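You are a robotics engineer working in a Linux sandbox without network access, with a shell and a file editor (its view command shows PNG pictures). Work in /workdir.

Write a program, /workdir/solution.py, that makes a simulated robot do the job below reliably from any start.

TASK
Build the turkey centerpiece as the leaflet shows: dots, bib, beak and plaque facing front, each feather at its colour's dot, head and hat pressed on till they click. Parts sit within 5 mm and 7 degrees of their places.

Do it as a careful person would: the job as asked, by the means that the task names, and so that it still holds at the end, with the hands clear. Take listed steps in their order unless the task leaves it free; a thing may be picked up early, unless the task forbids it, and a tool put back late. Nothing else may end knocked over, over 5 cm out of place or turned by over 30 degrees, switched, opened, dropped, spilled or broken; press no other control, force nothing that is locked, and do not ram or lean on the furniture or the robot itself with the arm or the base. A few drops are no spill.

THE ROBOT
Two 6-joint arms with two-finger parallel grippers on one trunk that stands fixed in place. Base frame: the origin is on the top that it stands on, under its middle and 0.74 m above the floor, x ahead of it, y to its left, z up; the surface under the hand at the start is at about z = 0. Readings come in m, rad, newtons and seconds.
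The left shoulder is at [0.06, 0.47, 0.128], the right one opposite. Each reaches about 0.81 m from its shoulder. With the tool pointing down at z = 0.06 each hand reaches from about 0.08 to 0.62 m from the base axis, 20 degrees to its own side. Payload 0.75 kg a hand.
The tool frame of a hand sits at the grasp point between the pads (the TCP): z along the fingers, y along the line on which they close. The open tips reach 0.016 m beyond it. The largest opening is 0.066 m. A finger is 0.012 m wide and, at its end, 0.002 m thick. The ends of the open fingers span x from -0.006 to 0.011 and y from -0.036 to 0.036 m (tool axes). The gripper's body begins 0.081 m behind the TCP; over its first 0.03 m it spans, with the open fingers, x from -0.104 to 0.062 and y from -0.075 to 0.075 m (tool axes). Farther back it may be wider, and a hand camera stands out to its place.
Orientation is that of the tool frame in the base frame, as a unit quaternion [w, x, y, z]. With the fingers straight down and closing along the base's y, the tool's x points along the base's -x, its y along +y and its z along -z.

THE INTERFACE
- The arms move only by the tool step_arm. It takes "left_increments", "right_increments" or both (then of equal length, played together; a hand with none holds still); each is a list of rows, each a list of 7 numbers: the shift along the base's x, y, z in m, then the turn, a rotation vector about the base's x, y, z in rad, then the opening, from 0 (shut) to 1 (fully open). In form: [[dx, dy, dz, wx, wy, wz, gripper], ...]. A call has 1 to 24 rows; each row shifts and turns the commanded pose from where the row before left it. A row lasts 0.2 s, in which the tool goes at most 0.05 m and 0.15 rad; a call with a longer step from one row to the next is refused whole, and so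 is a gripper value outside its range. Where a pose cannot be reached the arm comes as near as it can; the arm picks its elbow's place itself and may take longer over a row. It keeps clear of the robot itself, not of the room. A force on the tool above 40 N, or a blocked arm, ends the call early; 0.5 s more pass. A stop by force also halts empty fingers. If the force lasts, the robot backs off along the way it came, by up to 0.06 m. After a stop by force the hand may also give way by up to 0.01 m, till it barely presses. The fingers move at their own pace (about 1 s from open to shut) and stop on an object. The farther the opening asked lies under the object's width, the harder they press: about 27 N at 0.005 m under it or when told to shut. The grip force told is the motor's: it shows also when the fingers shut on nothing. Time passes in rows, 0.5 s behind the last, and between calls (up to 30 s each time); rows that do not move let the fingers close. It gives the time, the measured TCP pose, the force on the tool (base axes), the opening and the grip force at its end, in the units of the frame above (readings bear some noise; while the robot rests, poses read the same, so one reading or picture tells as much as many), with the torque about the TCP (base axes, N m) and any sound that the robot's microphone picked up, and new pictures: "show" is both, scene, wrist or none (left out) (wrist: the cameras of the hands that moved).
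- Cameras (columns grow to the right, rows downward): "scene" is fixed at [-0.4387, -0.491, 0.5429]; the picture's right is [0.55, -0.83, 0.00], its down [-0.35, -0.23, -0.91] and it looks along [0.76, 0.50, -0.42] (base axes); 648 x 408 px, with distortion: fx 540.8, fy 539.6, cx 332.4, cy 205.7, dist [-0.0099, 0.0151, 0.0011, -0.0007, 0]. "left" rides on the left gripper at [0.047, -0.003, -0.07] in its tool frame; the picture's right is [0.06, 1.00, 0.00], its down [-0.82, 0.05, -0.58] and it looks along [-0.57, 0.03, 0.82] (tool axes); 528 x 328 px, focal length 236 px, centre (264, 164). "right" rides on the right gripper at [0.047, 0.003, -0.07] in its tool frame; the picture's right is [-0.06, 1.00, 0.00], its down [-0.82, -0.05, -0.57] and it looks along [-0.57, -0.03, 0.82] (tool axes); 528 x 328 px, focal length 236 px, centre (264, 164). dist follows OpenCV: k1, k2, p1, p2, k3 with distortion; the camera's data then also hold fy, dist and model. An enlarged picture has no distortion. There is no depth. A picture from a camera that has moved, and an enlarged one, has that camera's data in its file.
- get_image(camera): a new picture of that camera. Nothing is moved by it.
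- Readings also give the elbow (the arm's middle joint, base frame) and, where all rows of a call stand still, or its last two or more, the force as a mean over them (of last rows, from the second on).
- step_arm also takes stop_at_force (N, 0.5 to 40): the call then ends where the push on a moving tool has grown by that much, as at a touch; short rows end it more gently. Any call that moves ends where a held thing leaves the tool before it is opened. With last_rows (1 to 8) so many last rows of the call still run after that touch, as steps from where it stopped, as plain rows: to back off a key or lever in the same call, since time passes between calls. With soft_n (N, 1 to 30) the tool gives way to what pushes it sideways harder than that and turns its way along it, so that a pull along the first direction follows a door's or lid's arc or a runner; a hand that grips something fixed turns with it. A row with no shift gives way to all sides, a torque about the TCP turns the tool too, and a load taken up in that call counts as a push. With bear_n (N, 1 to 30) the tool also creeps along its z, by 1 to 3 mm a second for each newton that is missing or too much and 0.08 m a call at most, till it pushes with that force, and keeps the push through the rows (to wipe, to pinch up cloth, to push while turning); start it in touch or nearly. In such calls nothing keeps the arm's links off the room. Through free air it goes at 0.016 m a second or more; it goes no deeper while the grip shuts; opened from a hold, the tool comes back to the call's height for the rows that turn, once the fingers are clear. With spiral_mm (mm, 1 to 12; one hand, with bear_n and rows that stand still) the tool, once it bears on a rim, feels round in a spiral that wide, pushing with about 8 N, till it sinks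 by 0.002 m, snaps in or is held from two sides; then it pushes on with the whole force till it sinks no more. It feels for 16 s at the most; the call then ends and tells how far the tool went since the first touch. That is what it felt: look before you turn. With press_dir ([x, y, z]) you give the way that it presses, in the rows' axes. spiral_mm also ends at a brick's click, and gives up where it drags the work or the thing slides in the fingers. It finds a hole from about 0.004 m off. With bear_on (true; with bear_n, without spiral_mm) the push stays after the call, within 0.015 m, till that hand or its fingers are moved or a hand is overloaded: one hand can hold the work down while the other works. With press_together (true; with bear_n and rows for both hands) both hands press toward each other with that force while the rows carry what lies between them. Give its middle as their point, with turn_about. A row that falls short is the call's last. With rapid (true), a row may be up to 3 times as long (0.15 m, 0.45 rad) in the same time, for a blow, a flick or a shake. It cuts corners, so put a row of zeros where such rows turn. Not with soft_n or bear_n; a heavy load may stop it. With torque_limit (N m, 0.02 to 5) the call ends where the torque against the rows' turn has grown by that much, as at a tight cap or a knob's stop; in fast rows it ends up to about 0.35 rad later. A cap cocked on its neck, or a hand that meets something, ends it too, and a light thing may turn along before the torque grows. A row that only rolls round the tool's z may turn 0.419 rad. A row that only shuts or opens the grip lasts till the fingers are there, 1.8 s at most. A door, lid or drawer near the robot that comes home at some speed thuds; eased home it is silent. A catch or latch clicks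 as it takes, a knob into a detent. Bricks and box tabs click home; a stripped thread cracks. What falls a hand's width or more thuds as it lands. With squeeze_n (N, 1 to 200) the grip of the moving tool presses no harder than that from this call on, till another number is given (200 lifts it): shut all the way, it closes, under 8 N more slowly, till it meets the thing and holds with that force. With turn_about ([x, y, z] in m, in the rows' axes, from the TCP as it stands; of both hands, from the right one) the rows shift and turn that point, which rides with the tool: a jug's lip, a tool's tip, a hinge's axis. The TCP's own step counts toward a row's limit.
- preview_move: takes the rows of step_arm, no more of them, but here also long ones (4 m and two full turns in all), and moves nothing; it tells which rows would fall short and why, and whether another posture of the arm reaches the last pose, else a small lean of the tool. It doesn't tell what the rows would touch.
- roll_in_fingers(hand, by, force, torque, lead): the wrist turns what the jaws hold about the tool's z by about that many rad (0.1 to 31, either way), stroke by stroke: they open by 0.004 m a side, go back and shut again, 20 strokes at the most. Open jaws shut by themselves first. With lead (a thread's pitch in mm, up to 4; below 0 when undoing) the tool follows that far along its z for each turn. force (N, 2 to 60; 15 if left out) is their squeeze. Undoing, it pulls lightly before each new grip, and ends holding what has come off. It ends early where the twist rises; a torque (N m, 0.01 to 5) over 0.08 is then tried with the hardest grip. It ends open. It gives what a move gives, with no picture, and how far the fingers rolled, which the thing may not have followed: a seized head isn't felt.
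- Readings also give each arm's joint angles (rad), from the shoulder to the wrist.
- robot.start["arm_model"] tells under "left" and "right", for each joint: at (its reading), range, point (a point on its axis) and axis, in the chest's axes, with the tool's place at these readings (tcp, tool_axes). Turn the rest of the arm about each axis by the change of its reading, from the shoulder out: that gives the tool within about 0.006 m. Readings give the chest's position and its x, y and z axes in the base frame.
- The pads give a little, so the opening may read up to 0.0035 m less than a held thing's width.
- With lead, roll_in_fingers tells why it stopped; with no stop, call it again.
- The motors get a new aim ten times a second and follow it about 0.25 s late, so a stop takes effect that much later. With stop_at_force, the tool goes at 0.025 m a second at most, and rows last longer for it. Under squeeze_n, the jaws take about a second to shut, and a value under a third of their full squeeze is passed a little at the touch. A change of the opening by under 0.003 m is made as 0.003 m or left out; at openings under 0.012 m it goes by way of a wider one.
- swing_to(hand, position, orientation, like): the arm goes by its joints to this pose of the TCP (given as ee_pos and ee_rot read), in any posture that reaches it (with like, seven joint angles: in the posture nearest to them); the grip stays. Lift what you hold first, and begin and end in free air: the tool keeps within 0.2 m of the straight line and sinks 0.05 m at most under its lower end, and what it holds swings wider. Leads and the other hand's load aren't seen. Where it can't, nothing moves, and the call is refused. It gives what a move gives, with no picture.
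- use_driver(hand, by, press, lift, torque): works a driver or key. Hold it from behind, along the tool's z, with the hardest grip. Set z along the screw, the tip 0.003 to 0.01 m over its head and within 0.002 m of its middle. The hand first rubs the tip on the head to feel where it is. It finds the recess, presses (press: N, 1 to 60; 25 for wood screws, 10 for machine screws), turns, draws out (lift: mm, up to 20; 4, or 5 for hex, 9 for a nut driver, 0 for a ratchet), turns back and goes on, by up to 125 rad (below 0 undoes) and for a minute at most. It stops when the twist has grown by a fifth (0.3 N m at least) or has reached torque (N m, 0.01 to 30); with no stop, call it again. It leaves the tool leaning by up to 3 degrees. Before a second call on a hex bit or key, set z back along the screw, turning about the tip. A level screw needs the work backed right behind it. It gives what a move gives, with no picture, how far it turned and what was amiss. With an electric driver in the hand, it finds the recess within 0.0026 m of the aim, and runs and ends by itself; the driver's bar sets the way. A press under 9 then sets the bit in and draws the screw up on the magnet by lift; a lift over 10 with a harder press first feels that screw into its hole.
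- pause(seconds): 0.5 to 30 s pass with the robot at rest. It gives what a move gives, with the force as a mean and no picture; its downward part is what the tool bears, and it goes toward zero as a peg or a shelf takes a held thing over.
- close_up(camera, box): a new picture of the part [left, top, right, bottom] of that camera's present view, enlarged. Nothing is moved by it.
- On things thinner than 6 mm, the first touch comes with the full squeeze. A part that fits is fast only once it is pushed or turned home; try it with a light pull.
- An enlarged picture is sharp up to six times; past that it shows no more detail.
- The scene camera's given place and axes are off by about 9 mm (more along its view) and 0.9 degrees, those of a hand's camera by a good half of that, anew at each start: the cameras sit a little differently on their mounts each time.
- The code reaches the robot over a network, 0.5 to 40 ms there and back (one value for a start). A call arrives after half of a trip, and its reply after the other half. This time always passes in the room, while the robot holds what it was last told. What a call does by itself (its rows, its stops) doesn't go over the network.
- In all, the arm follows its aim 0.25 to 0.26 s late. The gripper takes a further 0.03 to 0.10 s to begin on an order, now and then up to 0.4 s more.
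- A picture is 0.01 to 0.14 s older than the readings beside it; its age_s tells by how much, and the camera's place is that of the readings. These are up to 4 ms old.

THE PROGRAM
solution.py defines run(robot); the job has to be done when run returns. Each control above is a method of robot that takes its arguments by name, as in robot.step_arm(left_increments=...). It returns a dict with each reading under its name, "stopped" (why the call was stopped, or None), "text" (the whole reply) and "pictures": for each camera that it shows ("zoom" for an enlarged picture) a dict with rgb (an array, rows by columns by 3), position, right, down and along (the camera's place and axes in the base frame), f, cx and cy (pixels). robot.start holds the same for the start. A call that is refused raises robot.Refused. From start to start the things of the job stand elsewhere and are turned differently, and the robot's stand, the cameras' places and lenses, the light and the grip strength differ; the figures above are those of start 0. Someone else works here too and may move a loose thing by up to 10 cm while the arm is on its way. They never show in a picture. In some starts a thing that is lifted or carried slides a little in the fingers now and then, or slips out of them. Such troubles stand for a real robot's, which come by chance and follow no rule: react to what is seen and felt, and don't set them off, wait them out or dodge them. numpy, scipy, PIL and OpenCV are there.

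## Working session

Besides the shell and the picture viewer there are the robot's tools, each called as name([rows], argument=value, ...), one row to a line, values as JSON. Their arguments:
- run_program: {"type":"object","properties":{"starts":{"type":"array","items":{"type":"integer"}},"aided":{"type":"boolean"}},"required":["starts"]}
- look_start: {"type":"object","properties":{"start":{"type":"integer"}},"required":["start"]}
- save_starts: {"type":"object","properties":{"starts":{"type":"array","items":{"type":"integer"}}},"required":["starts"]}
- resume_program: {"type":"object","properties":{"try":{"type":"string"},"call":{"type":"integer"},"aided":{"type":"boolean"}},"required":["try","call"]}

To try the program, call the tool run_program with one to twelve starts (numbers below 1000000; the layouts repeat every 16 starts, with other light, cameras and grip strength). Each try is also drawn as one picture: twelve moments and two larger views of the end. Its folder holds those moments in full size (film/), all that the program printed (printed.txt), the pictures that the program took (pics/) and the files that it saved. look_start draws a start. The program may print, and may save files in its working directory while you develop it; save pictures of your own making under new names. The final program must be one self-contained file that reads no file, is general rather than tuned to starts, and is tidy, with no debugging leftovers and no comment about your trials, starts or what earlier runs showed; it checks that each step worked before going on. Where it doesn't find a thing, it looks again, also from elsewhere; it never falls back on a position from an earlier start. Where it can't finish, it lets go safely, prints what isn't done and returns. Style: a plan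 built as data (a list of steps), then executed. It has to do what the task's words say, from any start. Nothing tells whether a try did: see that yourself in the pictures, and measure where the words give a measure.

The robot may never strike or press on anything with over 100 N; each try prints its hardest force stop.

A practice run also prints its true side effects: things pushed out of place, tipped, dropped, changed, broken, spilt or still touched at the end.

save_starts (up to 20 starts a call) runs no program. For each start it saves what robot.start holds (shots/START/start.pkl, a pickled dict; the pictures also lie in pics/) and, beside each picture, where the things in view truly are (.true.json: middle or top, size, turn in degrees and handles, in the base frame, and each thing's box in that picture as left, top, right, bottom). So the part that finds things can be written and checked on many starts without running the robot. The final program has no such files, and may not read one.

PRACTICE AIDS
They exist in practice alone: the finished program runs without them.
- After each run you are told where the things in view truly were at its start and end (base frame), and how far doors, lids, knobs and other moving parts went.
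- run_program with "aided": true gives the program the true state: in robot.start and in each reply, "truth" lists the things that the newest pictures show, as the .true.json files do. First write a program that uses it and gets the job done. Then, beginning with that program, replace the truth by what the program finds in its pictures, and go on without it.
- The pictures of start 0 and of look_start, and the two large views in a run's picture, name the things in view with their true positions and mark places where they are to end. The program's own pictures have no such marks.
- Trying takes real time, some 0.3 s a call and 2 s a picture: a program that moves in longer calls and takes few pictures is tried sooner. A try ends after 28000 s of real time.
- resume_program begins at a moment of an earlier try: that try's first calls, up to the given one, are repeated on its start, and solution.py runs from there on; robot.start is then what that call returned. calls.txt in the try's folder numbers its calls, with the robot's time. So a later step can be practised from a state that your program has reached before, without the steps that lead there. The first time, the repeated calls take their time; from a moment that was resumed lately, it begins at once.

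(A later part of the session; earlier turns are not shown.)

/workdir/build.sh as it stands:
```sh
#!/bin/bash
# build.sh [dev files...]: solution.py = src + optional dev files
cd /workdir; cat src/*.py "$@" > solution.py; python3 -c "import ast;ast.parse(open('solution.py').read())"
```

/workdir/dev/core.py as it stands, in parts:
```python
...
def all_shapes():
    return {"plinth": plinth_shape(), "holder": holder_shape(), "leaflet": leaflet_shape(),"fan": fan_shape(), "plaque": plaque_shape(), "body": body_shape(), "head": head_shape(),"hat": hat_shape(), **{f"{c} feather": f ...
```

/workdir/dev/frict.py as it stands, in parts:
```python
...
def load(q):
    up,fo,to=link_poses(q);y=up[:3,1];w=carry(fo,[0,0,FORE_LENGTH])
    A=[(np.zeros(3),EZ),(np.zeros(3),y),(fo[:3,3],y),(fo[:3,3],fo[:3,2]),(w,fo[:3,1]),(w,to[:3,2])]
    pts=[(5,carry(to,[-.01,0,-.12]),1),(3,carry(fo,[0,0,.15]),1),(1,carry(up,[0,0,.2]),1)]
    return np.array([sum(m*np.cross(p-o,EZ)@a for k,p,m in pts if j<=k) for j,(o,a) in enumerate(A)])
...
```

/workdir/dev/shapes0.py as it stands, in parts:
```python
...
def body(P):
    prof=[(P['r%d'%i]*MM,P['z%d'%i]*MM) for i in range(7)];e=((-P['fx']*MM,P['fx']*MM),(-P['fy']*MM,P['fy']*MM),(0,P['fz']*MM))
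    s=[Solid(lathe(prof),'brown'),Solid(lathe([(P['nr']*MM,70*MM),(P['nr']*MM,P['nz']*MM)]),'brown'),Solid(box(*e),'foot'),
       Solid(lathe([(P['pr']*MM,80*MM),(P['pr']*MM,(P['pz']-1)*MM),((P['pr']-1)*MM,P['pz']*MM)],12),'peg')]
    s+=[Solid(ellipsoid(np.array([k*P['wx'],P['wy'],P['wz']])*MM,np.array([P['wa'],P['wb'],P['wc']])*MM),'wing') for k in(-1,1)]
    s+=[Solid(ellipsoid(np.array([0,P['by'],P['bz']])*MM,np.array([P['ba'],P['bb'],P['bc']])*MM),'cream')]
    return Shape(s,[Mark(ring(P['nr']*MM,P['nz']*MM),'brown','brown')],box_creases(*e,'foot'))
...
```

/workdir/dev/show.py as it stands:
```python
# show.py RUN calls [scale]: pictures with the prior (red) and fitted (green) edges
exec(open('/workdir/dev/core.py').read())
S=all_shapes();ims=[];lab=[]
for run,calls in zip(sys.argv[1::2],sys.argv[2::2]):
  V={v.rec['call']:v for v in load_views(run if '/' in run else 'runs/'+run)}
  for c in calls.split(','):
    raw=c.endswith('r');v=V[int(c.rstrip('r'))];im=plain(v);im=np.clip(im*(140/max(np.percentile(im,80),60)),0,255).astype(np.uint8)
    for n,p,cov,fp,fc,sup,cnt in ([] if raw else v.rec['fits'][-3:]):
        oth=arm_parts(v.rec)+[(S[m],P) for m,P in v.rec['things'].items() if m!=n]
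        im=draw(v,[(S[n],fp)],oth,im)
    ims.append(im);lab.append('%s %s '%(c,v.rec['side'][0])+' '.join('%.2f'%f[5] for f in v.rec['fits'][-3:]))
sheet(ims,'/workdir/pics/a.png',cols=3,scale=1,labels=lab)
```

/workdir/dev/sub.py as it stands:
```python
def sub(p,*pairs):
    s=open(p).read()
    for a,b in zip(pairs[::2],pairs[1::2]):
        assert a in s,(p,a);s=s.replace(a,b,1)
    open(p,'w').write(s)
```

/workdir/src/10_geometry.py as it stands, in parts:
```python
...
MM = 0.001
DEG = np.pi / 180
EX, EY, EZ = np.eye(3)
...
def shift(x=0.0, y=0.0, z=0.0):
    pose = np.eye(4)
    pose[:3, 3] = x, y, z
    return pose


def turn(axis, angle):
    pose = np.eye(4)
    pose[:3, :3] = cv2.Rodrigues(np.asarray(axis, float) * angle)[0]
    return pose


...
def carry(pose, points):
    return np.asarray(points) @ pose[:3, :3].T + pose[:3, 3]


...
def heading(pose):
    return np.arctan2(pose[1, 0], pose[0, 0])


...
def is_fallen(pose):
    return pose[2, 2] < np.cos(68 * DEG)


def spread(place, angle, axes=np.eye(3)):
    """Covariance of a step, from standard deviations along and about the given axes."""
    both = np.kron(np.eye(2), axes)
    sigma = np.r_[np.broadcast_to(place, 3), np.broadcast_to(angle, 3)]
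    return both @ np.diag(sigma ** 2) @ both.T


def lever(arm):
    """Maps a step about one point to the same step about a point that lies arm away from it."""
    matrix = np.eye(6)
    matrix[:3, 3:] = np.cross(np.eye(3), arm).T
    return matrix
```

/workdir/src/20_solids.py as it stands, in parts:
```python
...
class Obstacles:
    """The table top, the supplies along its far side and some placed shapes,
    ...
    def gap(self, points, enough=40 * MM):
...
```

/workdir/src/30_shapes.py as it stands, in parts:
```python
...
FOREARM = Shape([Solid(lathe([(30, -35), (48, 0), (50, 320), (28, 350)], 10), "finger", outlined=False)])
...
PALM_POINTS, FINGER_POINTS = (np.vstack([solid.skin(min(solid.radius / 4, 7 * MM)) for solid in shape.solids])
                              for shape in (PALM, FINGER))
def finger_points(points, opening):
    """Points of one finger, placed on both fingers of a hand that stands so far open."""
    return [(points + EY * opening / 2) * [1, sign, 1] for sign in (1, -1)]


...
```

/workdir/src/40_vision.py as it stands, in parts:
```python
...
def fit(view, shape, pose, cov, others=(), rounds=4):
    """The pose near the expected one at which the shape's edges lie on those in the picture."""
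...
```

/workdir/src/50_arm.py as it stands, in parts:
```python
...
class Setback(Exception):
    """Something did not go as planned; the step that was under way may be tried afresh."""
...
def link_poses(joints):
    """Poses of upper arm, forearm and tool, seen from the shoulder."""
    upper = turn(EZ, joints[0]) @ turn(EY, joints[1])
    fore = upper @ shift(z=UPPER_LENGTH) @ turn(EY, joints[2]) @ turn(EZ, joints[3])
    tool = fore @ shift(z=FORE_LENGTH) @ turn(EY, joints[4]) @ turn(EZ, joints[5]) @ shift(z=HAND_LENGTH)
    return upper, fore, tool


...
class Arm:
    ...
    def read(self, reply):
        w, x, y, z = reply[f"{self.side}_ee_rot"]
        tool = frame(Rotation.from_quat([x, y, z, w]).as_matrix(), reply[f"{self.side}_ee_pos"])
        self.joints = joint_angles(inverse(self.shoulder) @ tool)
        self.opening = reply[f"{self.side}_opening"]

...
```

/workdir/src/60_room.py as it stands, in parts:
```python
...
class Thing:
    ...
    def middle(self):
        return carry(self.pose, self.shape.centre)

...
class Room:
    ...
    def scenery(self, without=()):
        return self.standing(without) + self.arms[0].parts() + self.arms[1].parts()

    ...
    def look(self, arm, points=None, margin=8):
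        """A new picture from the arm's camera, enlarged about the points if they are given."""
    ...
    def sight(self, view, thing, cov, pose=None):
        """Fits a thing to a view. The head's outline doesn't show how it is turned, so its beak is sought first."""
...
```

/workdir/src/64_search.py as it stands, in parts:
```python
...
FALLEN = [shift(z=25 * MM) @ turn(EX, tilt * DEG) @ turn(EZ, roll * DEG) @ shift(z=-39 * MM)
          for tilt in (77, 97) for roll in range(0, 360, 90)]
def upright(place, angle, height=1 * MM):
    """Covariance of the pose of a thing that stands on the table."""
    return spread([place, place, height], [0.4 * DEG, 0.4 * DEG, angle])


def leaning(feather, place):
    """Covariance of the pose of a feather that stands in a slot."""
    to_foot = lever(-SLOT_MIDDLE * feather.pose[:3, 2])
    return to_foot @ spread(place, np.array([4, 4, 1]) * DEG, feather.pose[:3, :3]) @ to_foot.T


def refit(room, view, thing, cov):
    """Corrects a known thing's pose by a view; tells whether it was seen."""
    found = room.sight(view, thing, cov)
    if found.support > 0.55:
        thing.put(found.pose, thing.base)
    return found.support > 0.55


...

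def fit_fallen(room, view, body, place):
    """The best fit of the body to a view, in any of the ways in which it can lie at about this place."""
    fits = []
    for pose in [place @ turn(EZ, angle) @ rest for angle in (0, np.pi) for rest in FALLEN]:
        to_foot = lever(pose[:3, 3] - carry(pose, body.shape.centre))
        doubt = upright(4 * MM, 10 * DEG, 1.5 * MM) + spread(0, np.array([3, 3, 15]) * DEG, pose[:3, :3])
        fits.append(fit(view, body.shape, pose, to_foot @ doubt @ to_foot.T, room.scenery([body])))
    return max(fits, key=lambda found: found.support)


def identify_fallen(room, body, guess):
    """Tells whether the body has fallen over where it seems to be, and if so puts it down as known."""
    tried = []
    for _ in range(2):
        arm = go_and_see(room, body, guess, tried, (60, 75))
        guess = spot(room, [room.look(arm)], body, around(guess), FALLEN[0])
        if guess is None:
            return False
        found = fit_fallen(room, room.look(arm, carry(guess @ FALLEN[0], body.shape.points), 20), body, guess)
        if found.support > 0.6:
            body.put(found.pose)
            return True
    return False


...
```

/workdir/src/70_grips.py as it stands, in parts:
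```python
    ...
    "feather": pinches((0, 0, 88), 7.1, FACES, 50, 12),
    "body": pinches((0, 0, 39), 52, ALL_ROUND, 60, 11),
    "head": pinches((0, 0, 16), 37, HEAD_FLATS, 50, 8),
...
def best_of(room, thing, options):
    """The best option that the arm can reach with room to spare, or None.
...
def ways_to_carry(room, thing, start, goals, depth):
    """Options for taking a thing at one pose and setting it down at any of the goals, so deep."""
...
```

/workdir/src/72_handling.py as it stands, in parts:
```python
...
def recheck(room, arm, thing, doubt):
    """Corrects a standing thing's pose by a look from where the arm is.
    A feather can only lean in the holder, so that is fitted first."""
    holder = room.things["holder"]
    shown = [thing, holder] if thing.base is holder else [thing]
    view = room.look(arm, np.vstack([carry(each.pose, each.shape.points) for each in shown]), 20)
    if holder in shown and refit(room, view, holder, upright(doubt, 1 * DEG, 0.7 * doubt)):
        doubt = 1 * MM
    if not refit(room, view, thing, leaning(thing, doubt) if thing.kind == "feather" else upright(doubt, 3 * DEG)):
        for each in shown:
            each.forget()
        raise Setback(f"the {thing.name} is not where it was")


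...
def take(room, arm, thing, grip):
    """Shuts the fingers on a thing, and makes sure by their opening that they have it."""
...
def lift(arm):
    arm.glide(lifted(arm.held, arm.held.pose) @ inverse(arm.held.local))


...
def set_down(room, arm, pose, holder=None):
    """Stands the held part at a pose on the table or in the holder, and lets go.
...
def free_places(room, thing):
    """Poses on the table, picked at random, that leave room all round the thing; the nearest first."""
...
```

run_program(starts=[1002,7,12,1], aided=true)

```text
start 1002: the program ran to its end; ended at 852 s after 351 calls; force stops 0; side effects: none; picture: runs/040_start1002/film.png
truly, at the start (base frame, m): turkey plinth middle [0.299, -0.017, 0.016], turned 54.0 degrees; tail fan middle [0.505, -0.274, 0.041], turned -109.0 degrees; purple feather middle [0.271, 0.317, 0.066], turned -64.0 degrees; red feather middle [0.203, 0.25, 0.066], turned -64.0 degrees; orange feather middle [0.149, 0.361, 0.066], turned -64.0 degrees; yellow feather middle [0.298, 0.261, 0.066], turned -64.0 degrees; green feather middle [0.231, 0.194, 0.066], turned -64.0 degrees; teal feather middle [0.243, 0.373, 0.066], turned -64.0 degrees; pink feather middle [0.176, 0.305, 0.066], turned -64.0 degrees; turkey body middle [0.078, -0.308, 0.045], turned 72.0 degrees; thanks plaque middle [0.298, -0.366, 0.018], turned -82.0 degrees; turkey head middle [0.372, -0.34, 0.021], turned -174.0 degrees; pilgrim hat middle [0.346, -0.526, 0.014], turned -58.0 degrees; feather holder middle [0.23, 0.297, 0.013], turned -64.0 degrees; turkey leaflet middle [0.567, 0.354, 0.133], turned -87.0 degrees
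truly, at the end (base frame, m): turkey plinth middle [0.305, 0.053, 0.016], turned 31.0 degrees; tail fan middle [0.505, -0.274, 0.041], turned -109.0 degrees; purple feather middle [0.271, 0.317, 0.066], turned -64.0 degrees; red feather middle [0.203, 0.25, 0.066], turned -64.0 degrees; orange feather middle [0.149, 0.361, 0.066], turned -64.0 degrees; yellow feather middle [0.298, 0.261, 0.066], turned -64.0 degrees; green feather middle [0.231, 0.194, 0.066], turned -64.0 degrees; teal feather middle [0.243, 0.373, 0.066], turned -64.0 degrees; pink feather middle [0.176, 0.305, 0.066], turned -64.0 degrees; turkey body middle [0.168, -0.354, 0.023], turned 8.0 degrees; thanks plaque middle [0.298, -0.366, 0.018], turned -82.0 degrees; turkey head middle [0.372, -0.34, 0.021], turned -174.0 degrees; pilgrim hat middle [0.346, -0.526, 0.014], turned -58.0 degrees; turkey leaflet middle [0.567, 0.354, 0.133], turned -87.0 degrees; feather holder middle [0.23, 0.297, 0.013], turned -64.0 degrees
toppled body [77, -310, 45] y72.0 t0
  found tilt 0 body [77, -310, 45] y72.0 t0
  held body [77, -311, 75] y72.0 t0 believed yaw 72
toppled body [119, -312, 26] y76.0 t77
  found tilt 80 body [119, -312, 26] y76.0 t77
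  held body [150, -288, 76] y25.0 t0 believed yaw 24
toppled body [168, -354, 23] y8.0 t97
Setback at 'body': no hand can carry the body to its place.
Setback at 'body': no hand can carry the body to its place.
Setback at 'body': no hand can carry the body to its place.
Setback at 'body': no hand can carry the body to its place.
Setback at 'body': no hand can carry the body to its place.
Setback at 'body': no hand can carry the body to its place.
Not done: body

start 7: the program ran to its end; ended at 750 s after 365 calls; force stops 0; side effects: none; picture: runs/040_start7/film.png
truly, at the start (base frame, m): turkey plinth middle [0.359, 0.048, 0.016], turned 80.0 degrees; tail fan middle [0.485, -0.281, 0.041], turned -57.0 degrees; purple feather middle [0.326, 0.332, 0.066], turned -87.0 degrees; red feather middle [0.238, 0.296, 0.066], turned -87.0 degrees; orange feather middle [0.231, 0.419, 0.066], turned -87.0 degrees; yellow feather middle [0.329, 0.27, 0.066], turned -87.0 degrees; green feather middle [0.241, 0.234, 0.066], turned -87.0 degrees; teal feather middle [0.322, 0.394, 0.066], turned -87.0 degrees; pink feather middle [0.234, 0.357, 0.066], turned -87.0 degrees; thanks plaque middle [0.097, -0.174, 0.018], turned -94.0 degrees; turkey head middle [0.395, -0.252, 0.021], turned -8.0 degrees; pilgrim hat middle [0.313, -0.361, 0.014], turned -98.0 degrees; feather holder middle [0.281, 0.329, 0.013], turned -87.0 degrees; turkey leaflet middle [0.62, 0.316, 0.133], turned -88.0 degrees; yellow tempera bottle middle [0.685, -0.45, 0.071], turned 0.0 degrees; brown tempera bottle middle [0.705, -0.54, 0.071], turned 0.0 degrees
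truly, at the end (base frame, m): turkey plinth middle [0.317, 0.05, 0.016], turned 37.0 degrees; tail fan middle [0.485, -0.281, 0.041], turned -57.0 degrees; purple feather middle [0.326, 0.332, 0.066], turned -87.0 degrees; red feather middle [0.238, 0.296, 0.066], turned -87.0 degrees; orange feather middle [0.231, 0.419, 0.066], turned -87.0 degrees; yellow feather middle [0.329, 0.27, 0.066], turned -87.0 degrees; green feather middle [0.241, 0.234, 0.066], turned -87.0 degrees; teal feather middle [0.322, 0.394, 0.066], turned -87.0 degrees; pink feather middle [0.234, 0.357, 0.066], turned -87.0 degrees; turkey body middle [0.318, 0.049, 0.066], turned 36.0 degrees; thanks plaque middle [0.097, -0.174, 0.018], turned -94.0 degrees; turkey head middle [0.395, -0.252, 0.021], turned -8.0 degrees; pilgrim hat middle [0.313, -0.361, 0.014], turned -98.0 degrees; feather holder middle [0.281, 0.329, 0.013], turned -87.0 degrees; turkey leaflet middle [0.62, 0.316, 0.133], turned -88.0 degrees; yellow tempera bottle middle [0.685, -0.45, 0.071], turned 0.0 degrees
toppled body [434, -134, 45] y-138.0 t0
  found tilt 0 body [434, -134, 45] y-138.0 t0
  held body [433, -134, 74] y-138.0 t1 believed yaw -138
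toppled body [428, -139, 45] y-127.0 t0
  found tilt 0 body [428, -139, 45] y-127.0 t0
  held body [427, -140, 74] y-128.0 t1 believed yaw -128
Setback at 'topple': the body is not where it was.
The turkey is built.

start 12: the program ran to its end; ended at 889 s after 449 calls; force stops 0; side effects: none; picture: runs/040_start12/film.png
truly, at the start (base frame, m): turkey plinth middle [0.387, -0.028, 0.016], turned -103.0 degrees; tail fan middle [0.559, -0.243, 0.041], turned -93.0 degrees; purple feather middle [0.479, 0.301, 0.066], turned -83.0 degrees; red feather middle [0.393, 0.26, 0.066], turned -83.0 degrees; orange feather middle [0.379, 0.383, 0.066], turned -83.0 degrees; yellow feather middle [0.486, 0.239, 0.066], turned -83.0 degrees; green feather middle [0.4, 0.198, 0.066], turned -83.0 degrees; teal feather middle [0.472, 0.362, 0.066], turned -83.0 degrees; pink feather middle [0.386, 0.321, 0.066], turned -83.0 degrees; turkey body middle [0.246, -0.222, 0.045], turned -93.0 degrees; thanks plaque middle [0.147, -0.259, 0.018], turned -88.0 degrees; turkey head middle [0.389, -0.277, 0.021], turned -108.0 degrees; pilgrim hat middle [0.335, -0.494, 0.014], turned 51.0 degrees; feather holder middle [0.434, 0.296, 0.013], turned -83.0 degrees; turkey leaflet middle [0.668, 0.263, 0.133], turned -90.0 degrees
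truly, at the end (base frame, m): turkey plinth middle [0.312, 0.052, 0.016], turned 27.0 degrees; tail fan middle [0.559, -0.243, 0.041], turned -93.0 degrees; purple feather middle [0.479, 0.301, 0.066], turned -83.0 degrees; red feather middle [0.393, 0.26, 0.066], turned -83.0 degrees; orange feather middle [0.379, 0.383, 0.066], turned -83.0 degrees; yellow feather middle [0.486, 0.239, 0.066], turned -83.0 degrees; green feather middle [0.4, 0.198, 0.066], turned -83.0 degrees; teal feather middle [0.472, 0.362, 0.066], turned -83.0 degrees; pink feather middle [0.386, 0.321, 0.066], turned -83.0 degrees; turkey body middle [0.314, 0.051, 0.066], turned 27.0 degrees; turkey head middle [0.389, -0.277, 0.021], turned -108.0 degrees; pilgrim hat middle [0.335, -0.494, 0.014], turned 51.0 degrees; feather holder middle [0.434, 0.296, 0.013], turned -83.0 degrees
toppled body [184, -212, 26] y-102.0 t77
  found tilt 76 body [184, -212, 26] y-102.0 t77
  held body [275, -232, 75] y-140.0 t0 believed yaw -141
toppled body [275, -231, 45] y-135.0 t0
  found tilt 0 body [275, -231, 45] y-135.0 t0
  held body [275, -231, 74] y-135.0 t0 believed yaw -135
toppled body [222, -186, 26] y-137.0 t77
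Setback at 'body': the body is not where it was.
The turkey is built.

start 1: the program ran to its end; ended at 845 s after 336 calls; force stops 0; side effects: none; picture: runs/040_start1/film.png
truly, at the start (base frame, m): turkey plinth middle [0.353, 0.12, 0.016], turned -122.0 degrees; tail fan middle [0.411, -0.227, 0.041], turned -81.0 degrees; purple feather middle [0.322, 0.404, 0.066], turned -83.0 degrees; red feather middle [0.236, 0.362, 0.066], turned -83.0 degrees; orange feather middle [0.217, 0.479, 0.066], turned -83.0 degrees; yellow feather middle [0.329, 0.342, 0.066], turned -83.0 degrees; green feather middle [0.243, 0.301, 0.066], turned -83.0 degrees; teal feather middle [0.315, 0.465, 0.066], turned -83.0 degrees; pink feather middle [0.229, 0.424, 0.066], turned -83.0 degrees; turkey body middle [0.468, -0.095, 0.045], turned -152.0 degrees; thanks plaque middle [0.234, -0.115, 0.018], turned -124.0 degrees; turkey head middle [0.325, -0.114, 0.021], turned -76.0 degrees; pilgrim hat middle [0.308, -0.264, 0.014], turned -33.0 degrees; feather holder middle [0.277, 0.398, 0.013], turned -83.0 degrees; turkey leaflet middle [0.636, 0.509, 0.133], turned -81.0 degrees; yellow tempera bottle middle [0.735, -0.35, 0.071], turned 0.0 degrees
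truly, at the end (base frame, m): turkey plinth middle [0.34, 0.076, 0.016], turned 36.0 degrees; tail fan middle [0.411, -0.227, 0.041], turned -81.0 degrees; purple feather middle [0.322, 0.404, 0.066], turned -83.0 degrees; red feather middle [0.236, 0.362, 0.066], turned -83.0 degrees; orange feather middle [0.217, 0.479, 0.066], turned -83.0 degrees; yellow feather middle [0.329, 0.342, 0.066], turned -83.0 degrees; green feather middle [0.243, 0.301, 0.066], turned -83.0 degrees; teal feather middle [0.315, 0.465, 0.066], turned -83.0 degrees; pink feather middle [0.229, 0.424, 0.066], turned -83.0 degrees; turkey body middle [0.392, -0.055, 0.023], turned -116.0 degrees; thanks plaque middle [0.234, -0.115, 0.018], turned -124.0 degrees; turkey head middle [0.325, -0.114, 0.021], turned -76.0 degrees; pilgrim hat middle [0.308, -0.264, 0.014], turned -33.0 degrees; feather holder middle [0.277, 0.398, 0.013], turned -83.0 degrees; turkey leaflet middle [0.636, 0.509, 0.133], turned -81.0 degrees
Setback at 'turn the plinth to where both hands reach it': the plinth is not where it was.
toppled body [475, -95, 45] y-152.0 t0
  found tilt 0 body [475, -95, 45] y-152.0 t0
  held body [453, -102, 74] y-127.0 t0 believed yaw -127
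toppled body [392, -55, 23] y-116.0 t97
  found tilt 100 body [392, -55, 23] y-116.0 t97
Setback at 'right': no hand can carry the body to its place.
  found tilt 100 body [392, -55, 23] y-116.0 t97
Setback at 'right': no hand can carry the body to its place.
  found tilt 100 body [392, -55, 23] y-116.0 t97
Setback at 'right': no hand can carry the body to its place.
  found tilt 100 body [392, -55, 23] y-116.0 t97
Setback at 'right': no hand can carry the body to its place.
  found tilt 100 body [392, -55, 23] y-116.0 t97
Setback at 'right': no hand can carry the body to its place.
  found tilt 100 body [392, -55, 23] y-116.0 t97
Setback at 'right': no hand can carry the body to its place.
Not done: right; back; topple; body
```

```bash
cd /workdir && ./build.sh && sed -n '/== topple/,$p' runs/040_start12/dev.txt | cut -c1-150 | tail -32; echo; grep -n -B6 -A6 "SETBACK in confirm\|SETBACK in recheck\|plinth is not" runs/040_start1/dev.txt | cut -c1-150 | head -40; grep -B3 -A8 SETBACK runs/040_start7/dev.txt | cut -c1-150
```

```text
[323]  took body right lean 0 op 54.0
[329] == body t 653 cpu 32
[335]  identify body [ 0.28 -0.23] False sup 0.18
[338]  fallen? [ 0.28 -0.23] True body [222, -186, 26] y-137.0 t77
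[341] !! SETBACK in recheck : the body is not where it was
[353]  identify body [ 0.25 -0.22] False sup 0.22
[357]  fallen? [ 0.25 -0.22] True body [222, -186, 26] y-137.0 t77
[360]    recheck sup 0.65 [ 1.1 -1.6 -0.9  1.3  1.3 -0.7] lean 78.3/77
[362]    recheck sup 0.70 [-0.7  0.7 -0.4  0.8  0.6 -0.1] lean 77.3/77
[368]  took body right lean 40 op 53.6
[371]  bring body n 44 z 54 tilt 4
[392]    felt 0.6 [5.5, 5.2, 1.6] body [240, -218, 46] y-96.0 t0
[401]  identify body [ 0.24 -0.22] True sup 0.77
[401]  set down [ 0.24 -0.22]
[403]    recheck sup 0.81 [-1.6  0.6  0.3  0.3  0.1 -0.1] lean 0.3/0
[405]    recheck sup 0.78 [-0.2  0.4  0.5  0.1  0.   0.1] lean 0.4/0
[407]  took body right lean 20 op 51.2
[410]  bring body n 39 z 50 tilt 0
[414]    cmp l sup 0.87 0.65 0.66 [-1.4 -2.2  0.   0.1 -0.  -0.4] 
[418]    cmp l sup 0.83 0.72 [ 0.5  1.2  0.8 -0.2 -0.  -0. ] 
[419]    cmp r sup 0.95 0.83 [-0.4 -0.1 -0.3 -0.   0.1 -0.2] 
[424]  insert body OUT [ 4.3  2.9 12.2  0.7 -1.3 -0.1] body [315, 53, 77] y28.0 t0
[427]    plinth sup 0.86 [-1.1 -0.6  0.2]
[429]    cmp l sup 0.85 0.71 [-2.5 -0.4  0.1 -0.9  0.3  0.3] 
[432]    cmp l sup 0.83 0.66 0.67 [ 0.1 -0.3  0.6 -0.2  1.   0.4] 
[433]    cmp r sup 0.95 0.84 [-0.2  0.1 -0.1  0.1  0.1 -0.1] 
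[440]  insert body IN [ 0.8  1.4  1.5  0.3 -0.5 -0.2] body [314, 51, 67] y27.0 t0
[444]    plinth sup 0.88 [1.2 0.3 0.2]
[445]    cmp l sup 0.79 0.66 0.66 [-0.5 -1.8  0.1  0.1 -0.  -0.4] 
[445]  examine body [-0.5 -1.8  0.1  0.1 -0.  -0.4] body [314, 51, 66] y27.0 t0
[445] == take the hands away t 874 cpu 43
[449] cpu 43 s, wall 633 s

13-[151]    recheck sup 0.86 [ 0.2 -0.7  0.3  0.  -0.1  0. ] lean 0.1/0
14-[153]    recheck sup 0.81 [ 0.2  0.3 -0.1  0.1 -0.1 -0.1] lean 0.2/0
15-[157]  took plinth left lean 0 op 33.5
16-[167]    plinth sup 0.99 [-0.1 -0.9 -7.6]
17-[167]  slide 5 [2.4 2.6 7.6] to [0.34 0.07]
18-[170]    recheck sup 0.95 [ 0.2  0.4  0.2 -0.1  0.1  0.1] lean 0.1/0
19:[172] !! SETBACK in recheck : the plinth is not where it was
20-[181]  identify plinth [0.34 0.07] True sup 0.98
21-[181]  slide 11 [-50.2  -2.    7.1] to [0.34 0.07]
22-[184]    recheck sup 0.92 [-0.  -0.5  0.3 -0.  -0.4 -0. ] lean 0.4/0
23-[186]    recheck sup 0.85 [-0.2  0.3 -0.1  0.  -0.1  0.2] lean 0.5/0
24-[190]  took plinth left lean 10 op 33.5
25-[198]    plinth sup 0.89 [1.5 0.3 0.3]
[268]    felt -0.7 [0.6, 0.8, -0.6] body [428, -138, 46] y-128.0 t1
[271]  set down [ 0.43 -0.14]
[271] == topple t 552 cpu 29
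[274] !! SETBACK in recheck : the body is not where it was
[285]  identify body [ 0.43 -0.14] False sup 0.22
[288]  fallen? [ 0.43 -0.14] True body [496, -166, 23] y-128.0 t97
[288] == body t 585 cpu 31
[292]    recheck sup 0.68 [-1.1 -0.   2.4 -0.2  0.2 -0.4] lean 97.0/97
[294]    recheck sup 0.63 [ 0.1  0.6  0.2 -0.1  0.   0.1] lean 97.1/97
[298]  took body right lean 40 op 53.7
[301]  bring body n 44 z 51 tilt 24
[321]    felt 0.1 [-3.5, -1.9, -1.8] body [496, -105, 46] y-148.0 t0
```

```bash
cd /workdir && sed -n '/^def feel_down/,$p' src/72_handling.py
```

```text
def feel_down(arm, pose):
    """Lowers the held part towards a pose till something bears it; returns how far above the pose that was."""
    tool = pose @ inverse(arm.held.local)
    arm.settle(shift(z=40 * MM) @ tool)
    for height in np.arange(35, -13, -2.5) * MM:
        arm.glide(shift(z=height) @ tool, touching=True, push=1)
        if arm.pose[2, 3] > tool[2, 3] + height + 3.5 * MM:
            break
    arm.follow([arm.joints], touching=True, push=1)
    return arm.pose[2, 3] - tool[2, 3]


def set_down(room, arm, pose, holder=None):
    """Stands the held part at a pose on the table or in the holder, and lets go.
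    It may have slid in the fingers, so the table is felt for, and a slot is also sought to both sides."""
    thing = arm.held
    bring(room, arm, shift(z=55 * MM) @ pose @ inverse(thing.local))
    asides, highest = ((0, 3, -3, 6, -6), 12) if holder else ((0,), 37)
    if not any(feel_down(arm, pose @ shift(x=aside * MM)) < highest * MM for aside in asides):
        raise Setback(f"something is in the way of putting the {thing.name} down")
    let_go(arm)
    thing.put(pose, holder)
    if is_fallen(thing.home):  # which side is its front may not have shown while it lay
        thing.forget()
        find_missing(room)


def free_places(room, thing):
    """Poses on the table, picked at random, that leave room all round the thing; the nearest first."""
    obstacles, skin = Obstacles(room.standing([thing])), thing.shape.skin
    places = [shift(x, y) @ turn(EZ, yaw)
              for x, y, yaw in room.random.uniform((0.15, -0.4, -np.pi), (0.5, 0.3, np.pi), (1000, 3))]
    for place in sorted(places, key=lambda place: np.dot(apart(place, thing.pose), (1, 0.06))):
        if (obstacles.gap(carry(shift(z=30 * MM) @ place, skin)) > 29 * MM
                and obstacles.gap(carry(place, skin[skin[:, 2] > 15 * MM])) > 15 * MM):
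            yield place


def put_back(room, arm, elsewhere=False):
    """Stands the held part where it came from, or else at a free place."""
    thing = arm.held
    if thing.kind == "feather" and not elsewhere:
        return set_down(room, arm, thing.home, room.things["holder"])
    for place in itertools.chain([] if elsewhere or is_fallen(thing.home) else [thing.home], free_places(room, thing)):
        if best_of(room, thing, [(arm, arm.hold, way_in(shift(z=5 * MM) @ place @ inverse(thing.local)))]):
            return set_down(room, arm, place)
    raise Setback(f"there is no place to put the {thing.name} down")


def empty_hands(room):
    for arm in room.arms:
        if arm.held:
            put_back(room, arm, elsewhere=room.setbacks > 3)


def stopover(room, thing, goals, depth):
    """A way to carry a part to a free place on the table from which a hand can take it on to one of the goals."""
    for place in free_places(room, thing):
        if best_of(room, thing, ways_to_carry(room, thing, place, goals, depth)):
            option = best_of(room, thing, ways_to_carry(room, thing, thing.pose, [place], 0))
            if option:
                return option
    raise Setback(f"no hand can carry the {thing.name} to its place")


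def pick_up(room, thing, goals, depth):
    """Takes a part by a hold that lets it be set at one of the goals. Returns the arm and that goal.
    A part that has fallen over, or that no one hold will do for, is first stood elsewhere."""
    if thing.base in room.arms:
        arm = thing.base
        eases = [arm.ease(goal @ inverse(thing.local)) for goal in goals]
        if arm.grips and max(eases) > 0 and room.setbacks != 3 and not is_fallen(thing.home):
            return arm, goals[np.argmax(eases)]
        put_back(room, arm)
    for _ in range(3):
        ways = [] if is_fallen(thing.pose) else ways_to_carry(room, thing, thing.pose, goals, depth)
        direct = best_of(room, thing, ways)
        if direct is None and thing.kind == "feather":
            break
        arm, grip, _, goal = direct or stopover(room, thing, goals, depth)
        in_holder = thing.base is room.things["holder"]
        take(room, arm, thing, grip)
        draw_feather(room, arm) if in_holder else lift(arm)
        if direct:
            return arm, goal
        set_down(room, arm, goal)
    raise Setback(f"no hand can carry the {thing.name} to its place")
```

```bash
cd /workdir && python3 - <<'EOF'
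import pickle
log,truth=pickle.load(open('/workdir/runs/040_start7/log.pkl','rb'))
for i in range(266,277):
    c,a,r=log[i-1];b=[t for t in r.get('truth') or [] if 'body' in t['name']]
    print(i,c,r.get('t'),r.get('right_ee_pos'),r.get('right_opening'),b and (b[0]['centre'],b[0]['yaw'],b[0]['tilt']),r.get('heard'))
EOF
python3 dev/show.py 040_start12 338,341,357,360
```

```text
266 step_arm 544.2 [0.4304, -0.1306, 0.0398] 0.0486 ([0.428, -0.138, 0.046], -128.0, 1) None
267 step_arm 545.6 [0.4304, -0.1306, 0.0398] 0.0486 ([0.429, -0.138, 0.046], -128.0, 1) None
268 step_arm 546.9 [0.4303, -0.1305, 0.0399] 0.0486 ([0.428, -0.138, 0.046], -128.0, 1) None
269 step_arm 548.4 [0.4301, -0.1304, 0.0399] 0.0656 ([0.429, -0.138, 0.045], -128.0, 0) None
270 step_arm 550.1 [0.4327, -0.1276, 0.0607] 0.0656 ([0.429, -0.138, 0.045], -128.0, 0) None
271 step_arm 552.4 [0.4342, -0.1245, 0.1032] 0.0656 ([0.429, -0.138, 0.045], -128.0, 0) None
272 step_arm 557.9 [0.3927, -0.0439, 0.2589] 0.0656 ([0.429, -0.138, 0.045], -128.0, 0) None
273 step_arm 560.6 [0.4238, -0.1323, 0.103] 0.0656 ([0.496, -0.166, 0.023], -128.0, 97) None
274 close_up None None None ([0.496, -0.166, 0.023], -128.0, 97) None
275 swing_to 561.4 [0.4242, -0.132, 0.103] 0.0656 ([0.496, -0.166, 0.023], -128.0, 97) None
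276 swing_to 562.1 [0.424, -0.1322, 0.103] 0.0656 ([0.496, -0.166, 0.023], -128.0, 97) None
```

```bash
cd /workdir && cat > /tmp/q.py <<'EOF'
exec(open('/workdir/dev/core.py').read())
run='runs/040_start7'
log,truth=pickle.load(open(run+'/log.pkl','rb'));M=pickle.load(open(run+'/moves.pkl','rb'))
S=all_shapes()
for m in M:
    if 271<m['call']<275:
        sh=shift(.06,.47 if m['side']=='left' else -.47,.128)
        ob=Obstacles([(S['body'],shift(.429,-.138))])
        for q in m['path']:
            u,f,t=sh@link_poses(q);P=np.r_[carry(t,np.vstack([PALM_POINTS,*finger_points(FINGER_POINTS,.066)])),carry(f,FOREARM.skin)]
            print(m['call'],m['side'],t[:3,3].round(3),'gap %.0f'%(ob.gap(P,.2)/MM),'yaw %.0f'%(heading(t)/DEG))
EOF
python3 /tmp/q.py | tail -32
```

```text
273 right [ 0.43 -0.12  0.12] gap 20 yaw -116
273 right [ 0.43 -0.11  0.13] gap 29 yaw -107
273 right [ 0.43 -0.1   0.14] gap 38 yaw -98
273 right [ 0.43 -0.09  0.15] gap 49 yaw -89
273 right [ 0.42 -0.09  0.17] gap 62 yaw -80
273 right [ 0.42 -0.08  0.18] gap 74 yaw -71
273 right [ 0.42 -0.07  0.19] gap 87 yaw -62
273 right [ 0.41 -0.07  0.21] gap 101 yaw -54
273 right [ 0.41 -0.06  0.22] gap 117 yaw -45
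273 right [ 0.4  -0.05  0.24] gap 129 yaw -37
273 right [ 0.4  -0.05  0.25] gap 143 yaw -29
273 right [ 0.39 -0.04  0.27] gap 169 yaw -20
273 right [ 0.39 -0.04  0.27] gap 169 yaw -20
273 right [ 0.4  -0.05  0.24] gap 134 yaw -22
273 right [ 0.41 -0.06  0.22] gap 110 yaw -23
273 right [ 0.41 -0.08  0.19] gap 87 yaw -25
273 right [ 0.42 -0.09  0.17] gap 59 yaw -27
273 right [ 0.42 -0.1   0.15] gap 37 yaw -29
273 right [ 0.42 -0.12  0.12] gap 23 yaw -32
273 right [ 0.42 -0.13  0.1 ] gap 21 yaw -35
```

View /workdir/pics/a.png

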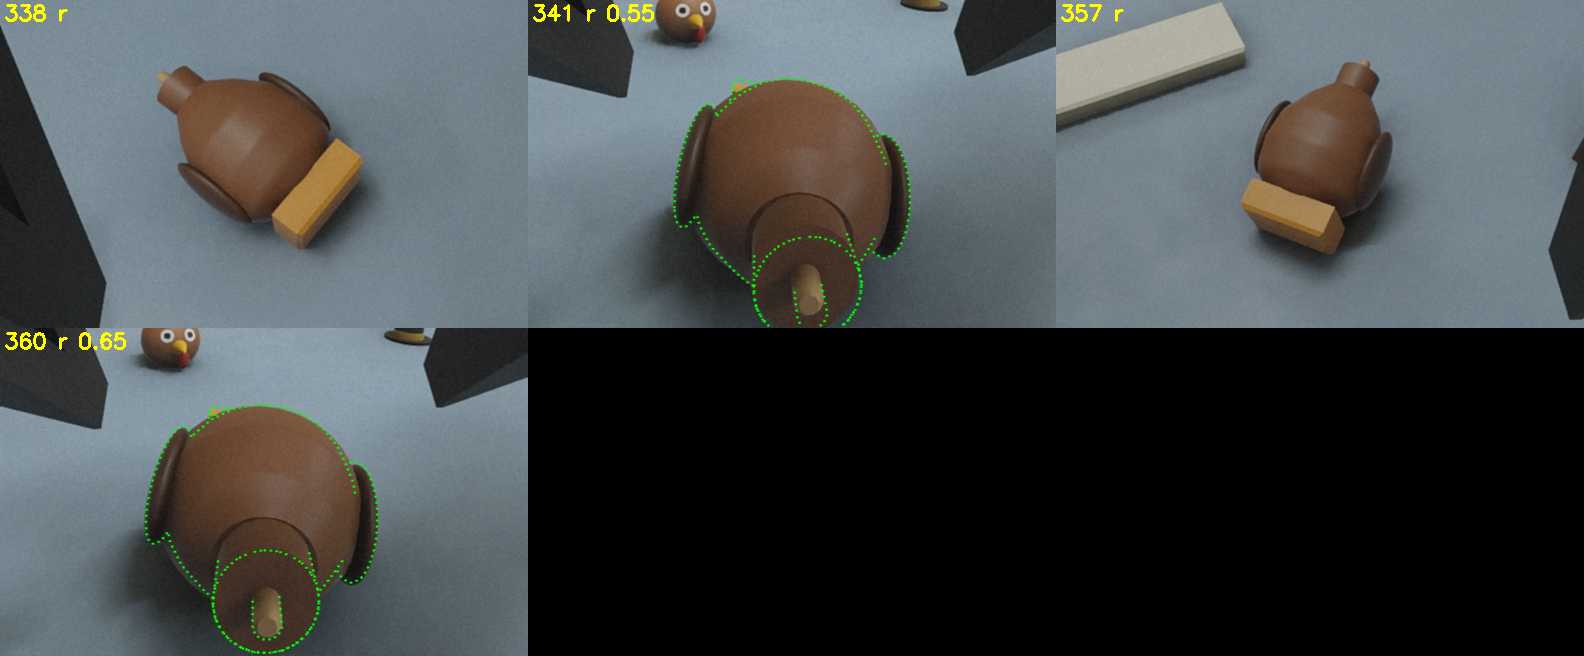

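```bash
cd /workdir && python3 - <<'EOF'
exec(open('/workdir/dev/sub.py').read())
sub('src/64_search.py',
'''def refit(room, view, thing, cov):''','''def lying(body, pose, place):
    """Covariance of the pose of the body when it has fallen over."""
    to_foot = lever(pose[:3, 3] - carry(pose, body.shape.centre))
    rocking = spread(0, np.array([3, 3, 15]) * DEG, pose[:3, :3])
    return to_foot @ (upright(place, 2.5 * DEG * place / MM, 1.5 * MM) + rocking) @ to_foot.T


def refit(room, view, thing, cov):''',
'''def fit_fallen(room, view, body, place):
    """The best fit of the body to a view, in any of the ways in which it can lie at about this place."""
    fits = []
    for pose in [place @ turn(EZ, angle) @ rest for angle in (0, np.pi) for rest in FALLEN]:
        to_foot = lever(pose[:3, 3] - carry(pose, body.shape.centre))
        doubt = upright(4 * MM, 10 * DEG, 1.5 * MM) + spread(0, np.array([3, 3, 15]) * DEG, pose[:3, :3])
        fits.append(fit(view, body.shape, pose, to_foot @ doubt @ to_foot.T, room.scenery([body])))
    return max(fits, key=lambda found: found.support)


''','',
'''        found = fit_fallen(room, room.look(arm, carry(guess @ FALLEN[0], body.shape.points), 20), body, guess)
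''','''        view = room.look(arm, carry(guess @ FALLEN[0], body.shape.points), 20)
        poses = [guess @ turn(EZ, angle) @ rest for angle in (0, np.pi) for rest in FALLEN]
        found = max((room.sight(view, body, lying(body, pose, 4 * MM), pose) for pose in poses),
                    key=lambda found: found.support)
''')
sub('src/70_grips.py','ALL_ROUND, 60, 11)','ALL_ROUND, 90, 11)')
sub('src/72_handling.py',
'''    """Corrects a standing thing's pose by a look from where the arm is.''','''    """Corrects a thing's pose by a look from where the arm is.''',
'''    if not refit(room, view, thing, leaning(thing, doubt) if thing.kind == "feather" else upright(doubt, 3 * DEG)):
''','''    cov = lying(thing, thing.pose, doubt) if is_fallen(thing.pose) else upright(doubt, 3 * DEG)
    if not refit(room, view, thing, leaning(thing, doubt) if thing.kind == "feather" else cov):
''',
'''    raise Setback(f"no hand can carry the {thing.name} to its place")


def pick_up(''','''    raise Setback(f"no hand can carry the {thing.name} to its place")


def way_to_right(room, thing):
    """A way to stand a fallen part up at a free place, or else to lay it down so that this can be done."""
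    places, as_it_lies = list(itertools.islice(free_places(room, thing), 80)), shift(*-thing.middle[:2]) @ thing.pose
    handier = (place @ as_it_lies for place in places
               if best_of(room, thing, ways_to_carry(room, thing, place @ as_it_lies, [place], 0)))
    for goal in itertools.chain(places, handier):
        option = best_of(room, thing, ways_to_carry(room, thing, thing.pose, [goal], 0))
        if option:
            return option
    raise Setback(f"no hand can stand the {thing.name} up")


def pick_up(''',
'''    for _ in range(3):
        ways = [] if is_fallen(thing.pose) else ways_to_carry(room, thing, thing.pose, goals, depth)
        direct = best_of(room, thing, ways)
''','''    for _ in range(3):
        if is_fallen(thing.pose):
            arm, grip, _, goal = way_to_right(room, thing)
            take(room, arm, thing, grip)
            lift(arm)
            set_down(room, arm, goal)
    for _ in range(0 if is_fallen(thing.pose) else 3):
        direct = best_of(room, thing, ways_to_carry(room, thing, thing.pose, goals, depth))
''')
EOF
sed -n '/^def way_to_right/,$p' src/72_handling.py
```

```text
def way_to_right(room, thing):
    """A way to stand a fallen part up at a free place, or else to lay it down so that this can be done."""
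    places, as_it_lies = list(itertools.islice(free_places(room, thing), 80)), shift(*-thing.middle[:2]) @ thing.pose
    handier = (place @ as_it_lies for place in places
               if best_of(room, thing, ways_to_carry(room, thing, place @ as_it_lies, [place], 0)))
    for goal in itertools.chain(places, handier):
        option = best_of(room, thing, ways_to_carry(room, thing, thing.pose, [goal], 0))
        if option:
            return option
    raise Setback(f"no hand can stand the {thing.name} up")


def pick_up(room, thing, goals, depth):
    """Takes a part by a hold that lets it be set at one of the goals. Returns the arm and that goal.
    A part that has fallen over, or that no one hold will do for, is first stood elsewhere."""
    if thing.base in room.arms:
        arm = thing.base
        eases = [arm.ease(goal @ inverse(thing.local)) for goal in goals]
        if arm.grips and max(eases) > 0 and room.setbacks != 3 and not is_fallen(thing.home):
            return arm, goals[np.argmax(eases)]
        put_back(room, arm)
    for _ in range(3):
        if is_fallen(thing.pose):
            arm, grip, _, goal = way_to_right(room, thing)
            take(room, arm, thing, grip)
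            lift(arm)
            set_down(room, arm, goal)
    for _ in range(0 if is_fallen(thing.pose) else 3):
        direct = best_of(room, thing, ways_to_carry(room, thing, thing.pose, goals, depth))
        if direct is None and thing.kind == "feather":
            break
        arm, grip, _, goal = direct or stopover(room, thing, goals, depth)
        in_holder = thing.base is room.things["holder"]
        take(room, arm, thing, grip)
        draw_feather(room, arm) if in_holder else lift(arm)
        if direct:
            return arm, goal
        set_down(room, arm, goal)
    raise Setback(f"no hand can carry the {thing.name} to its place")
```

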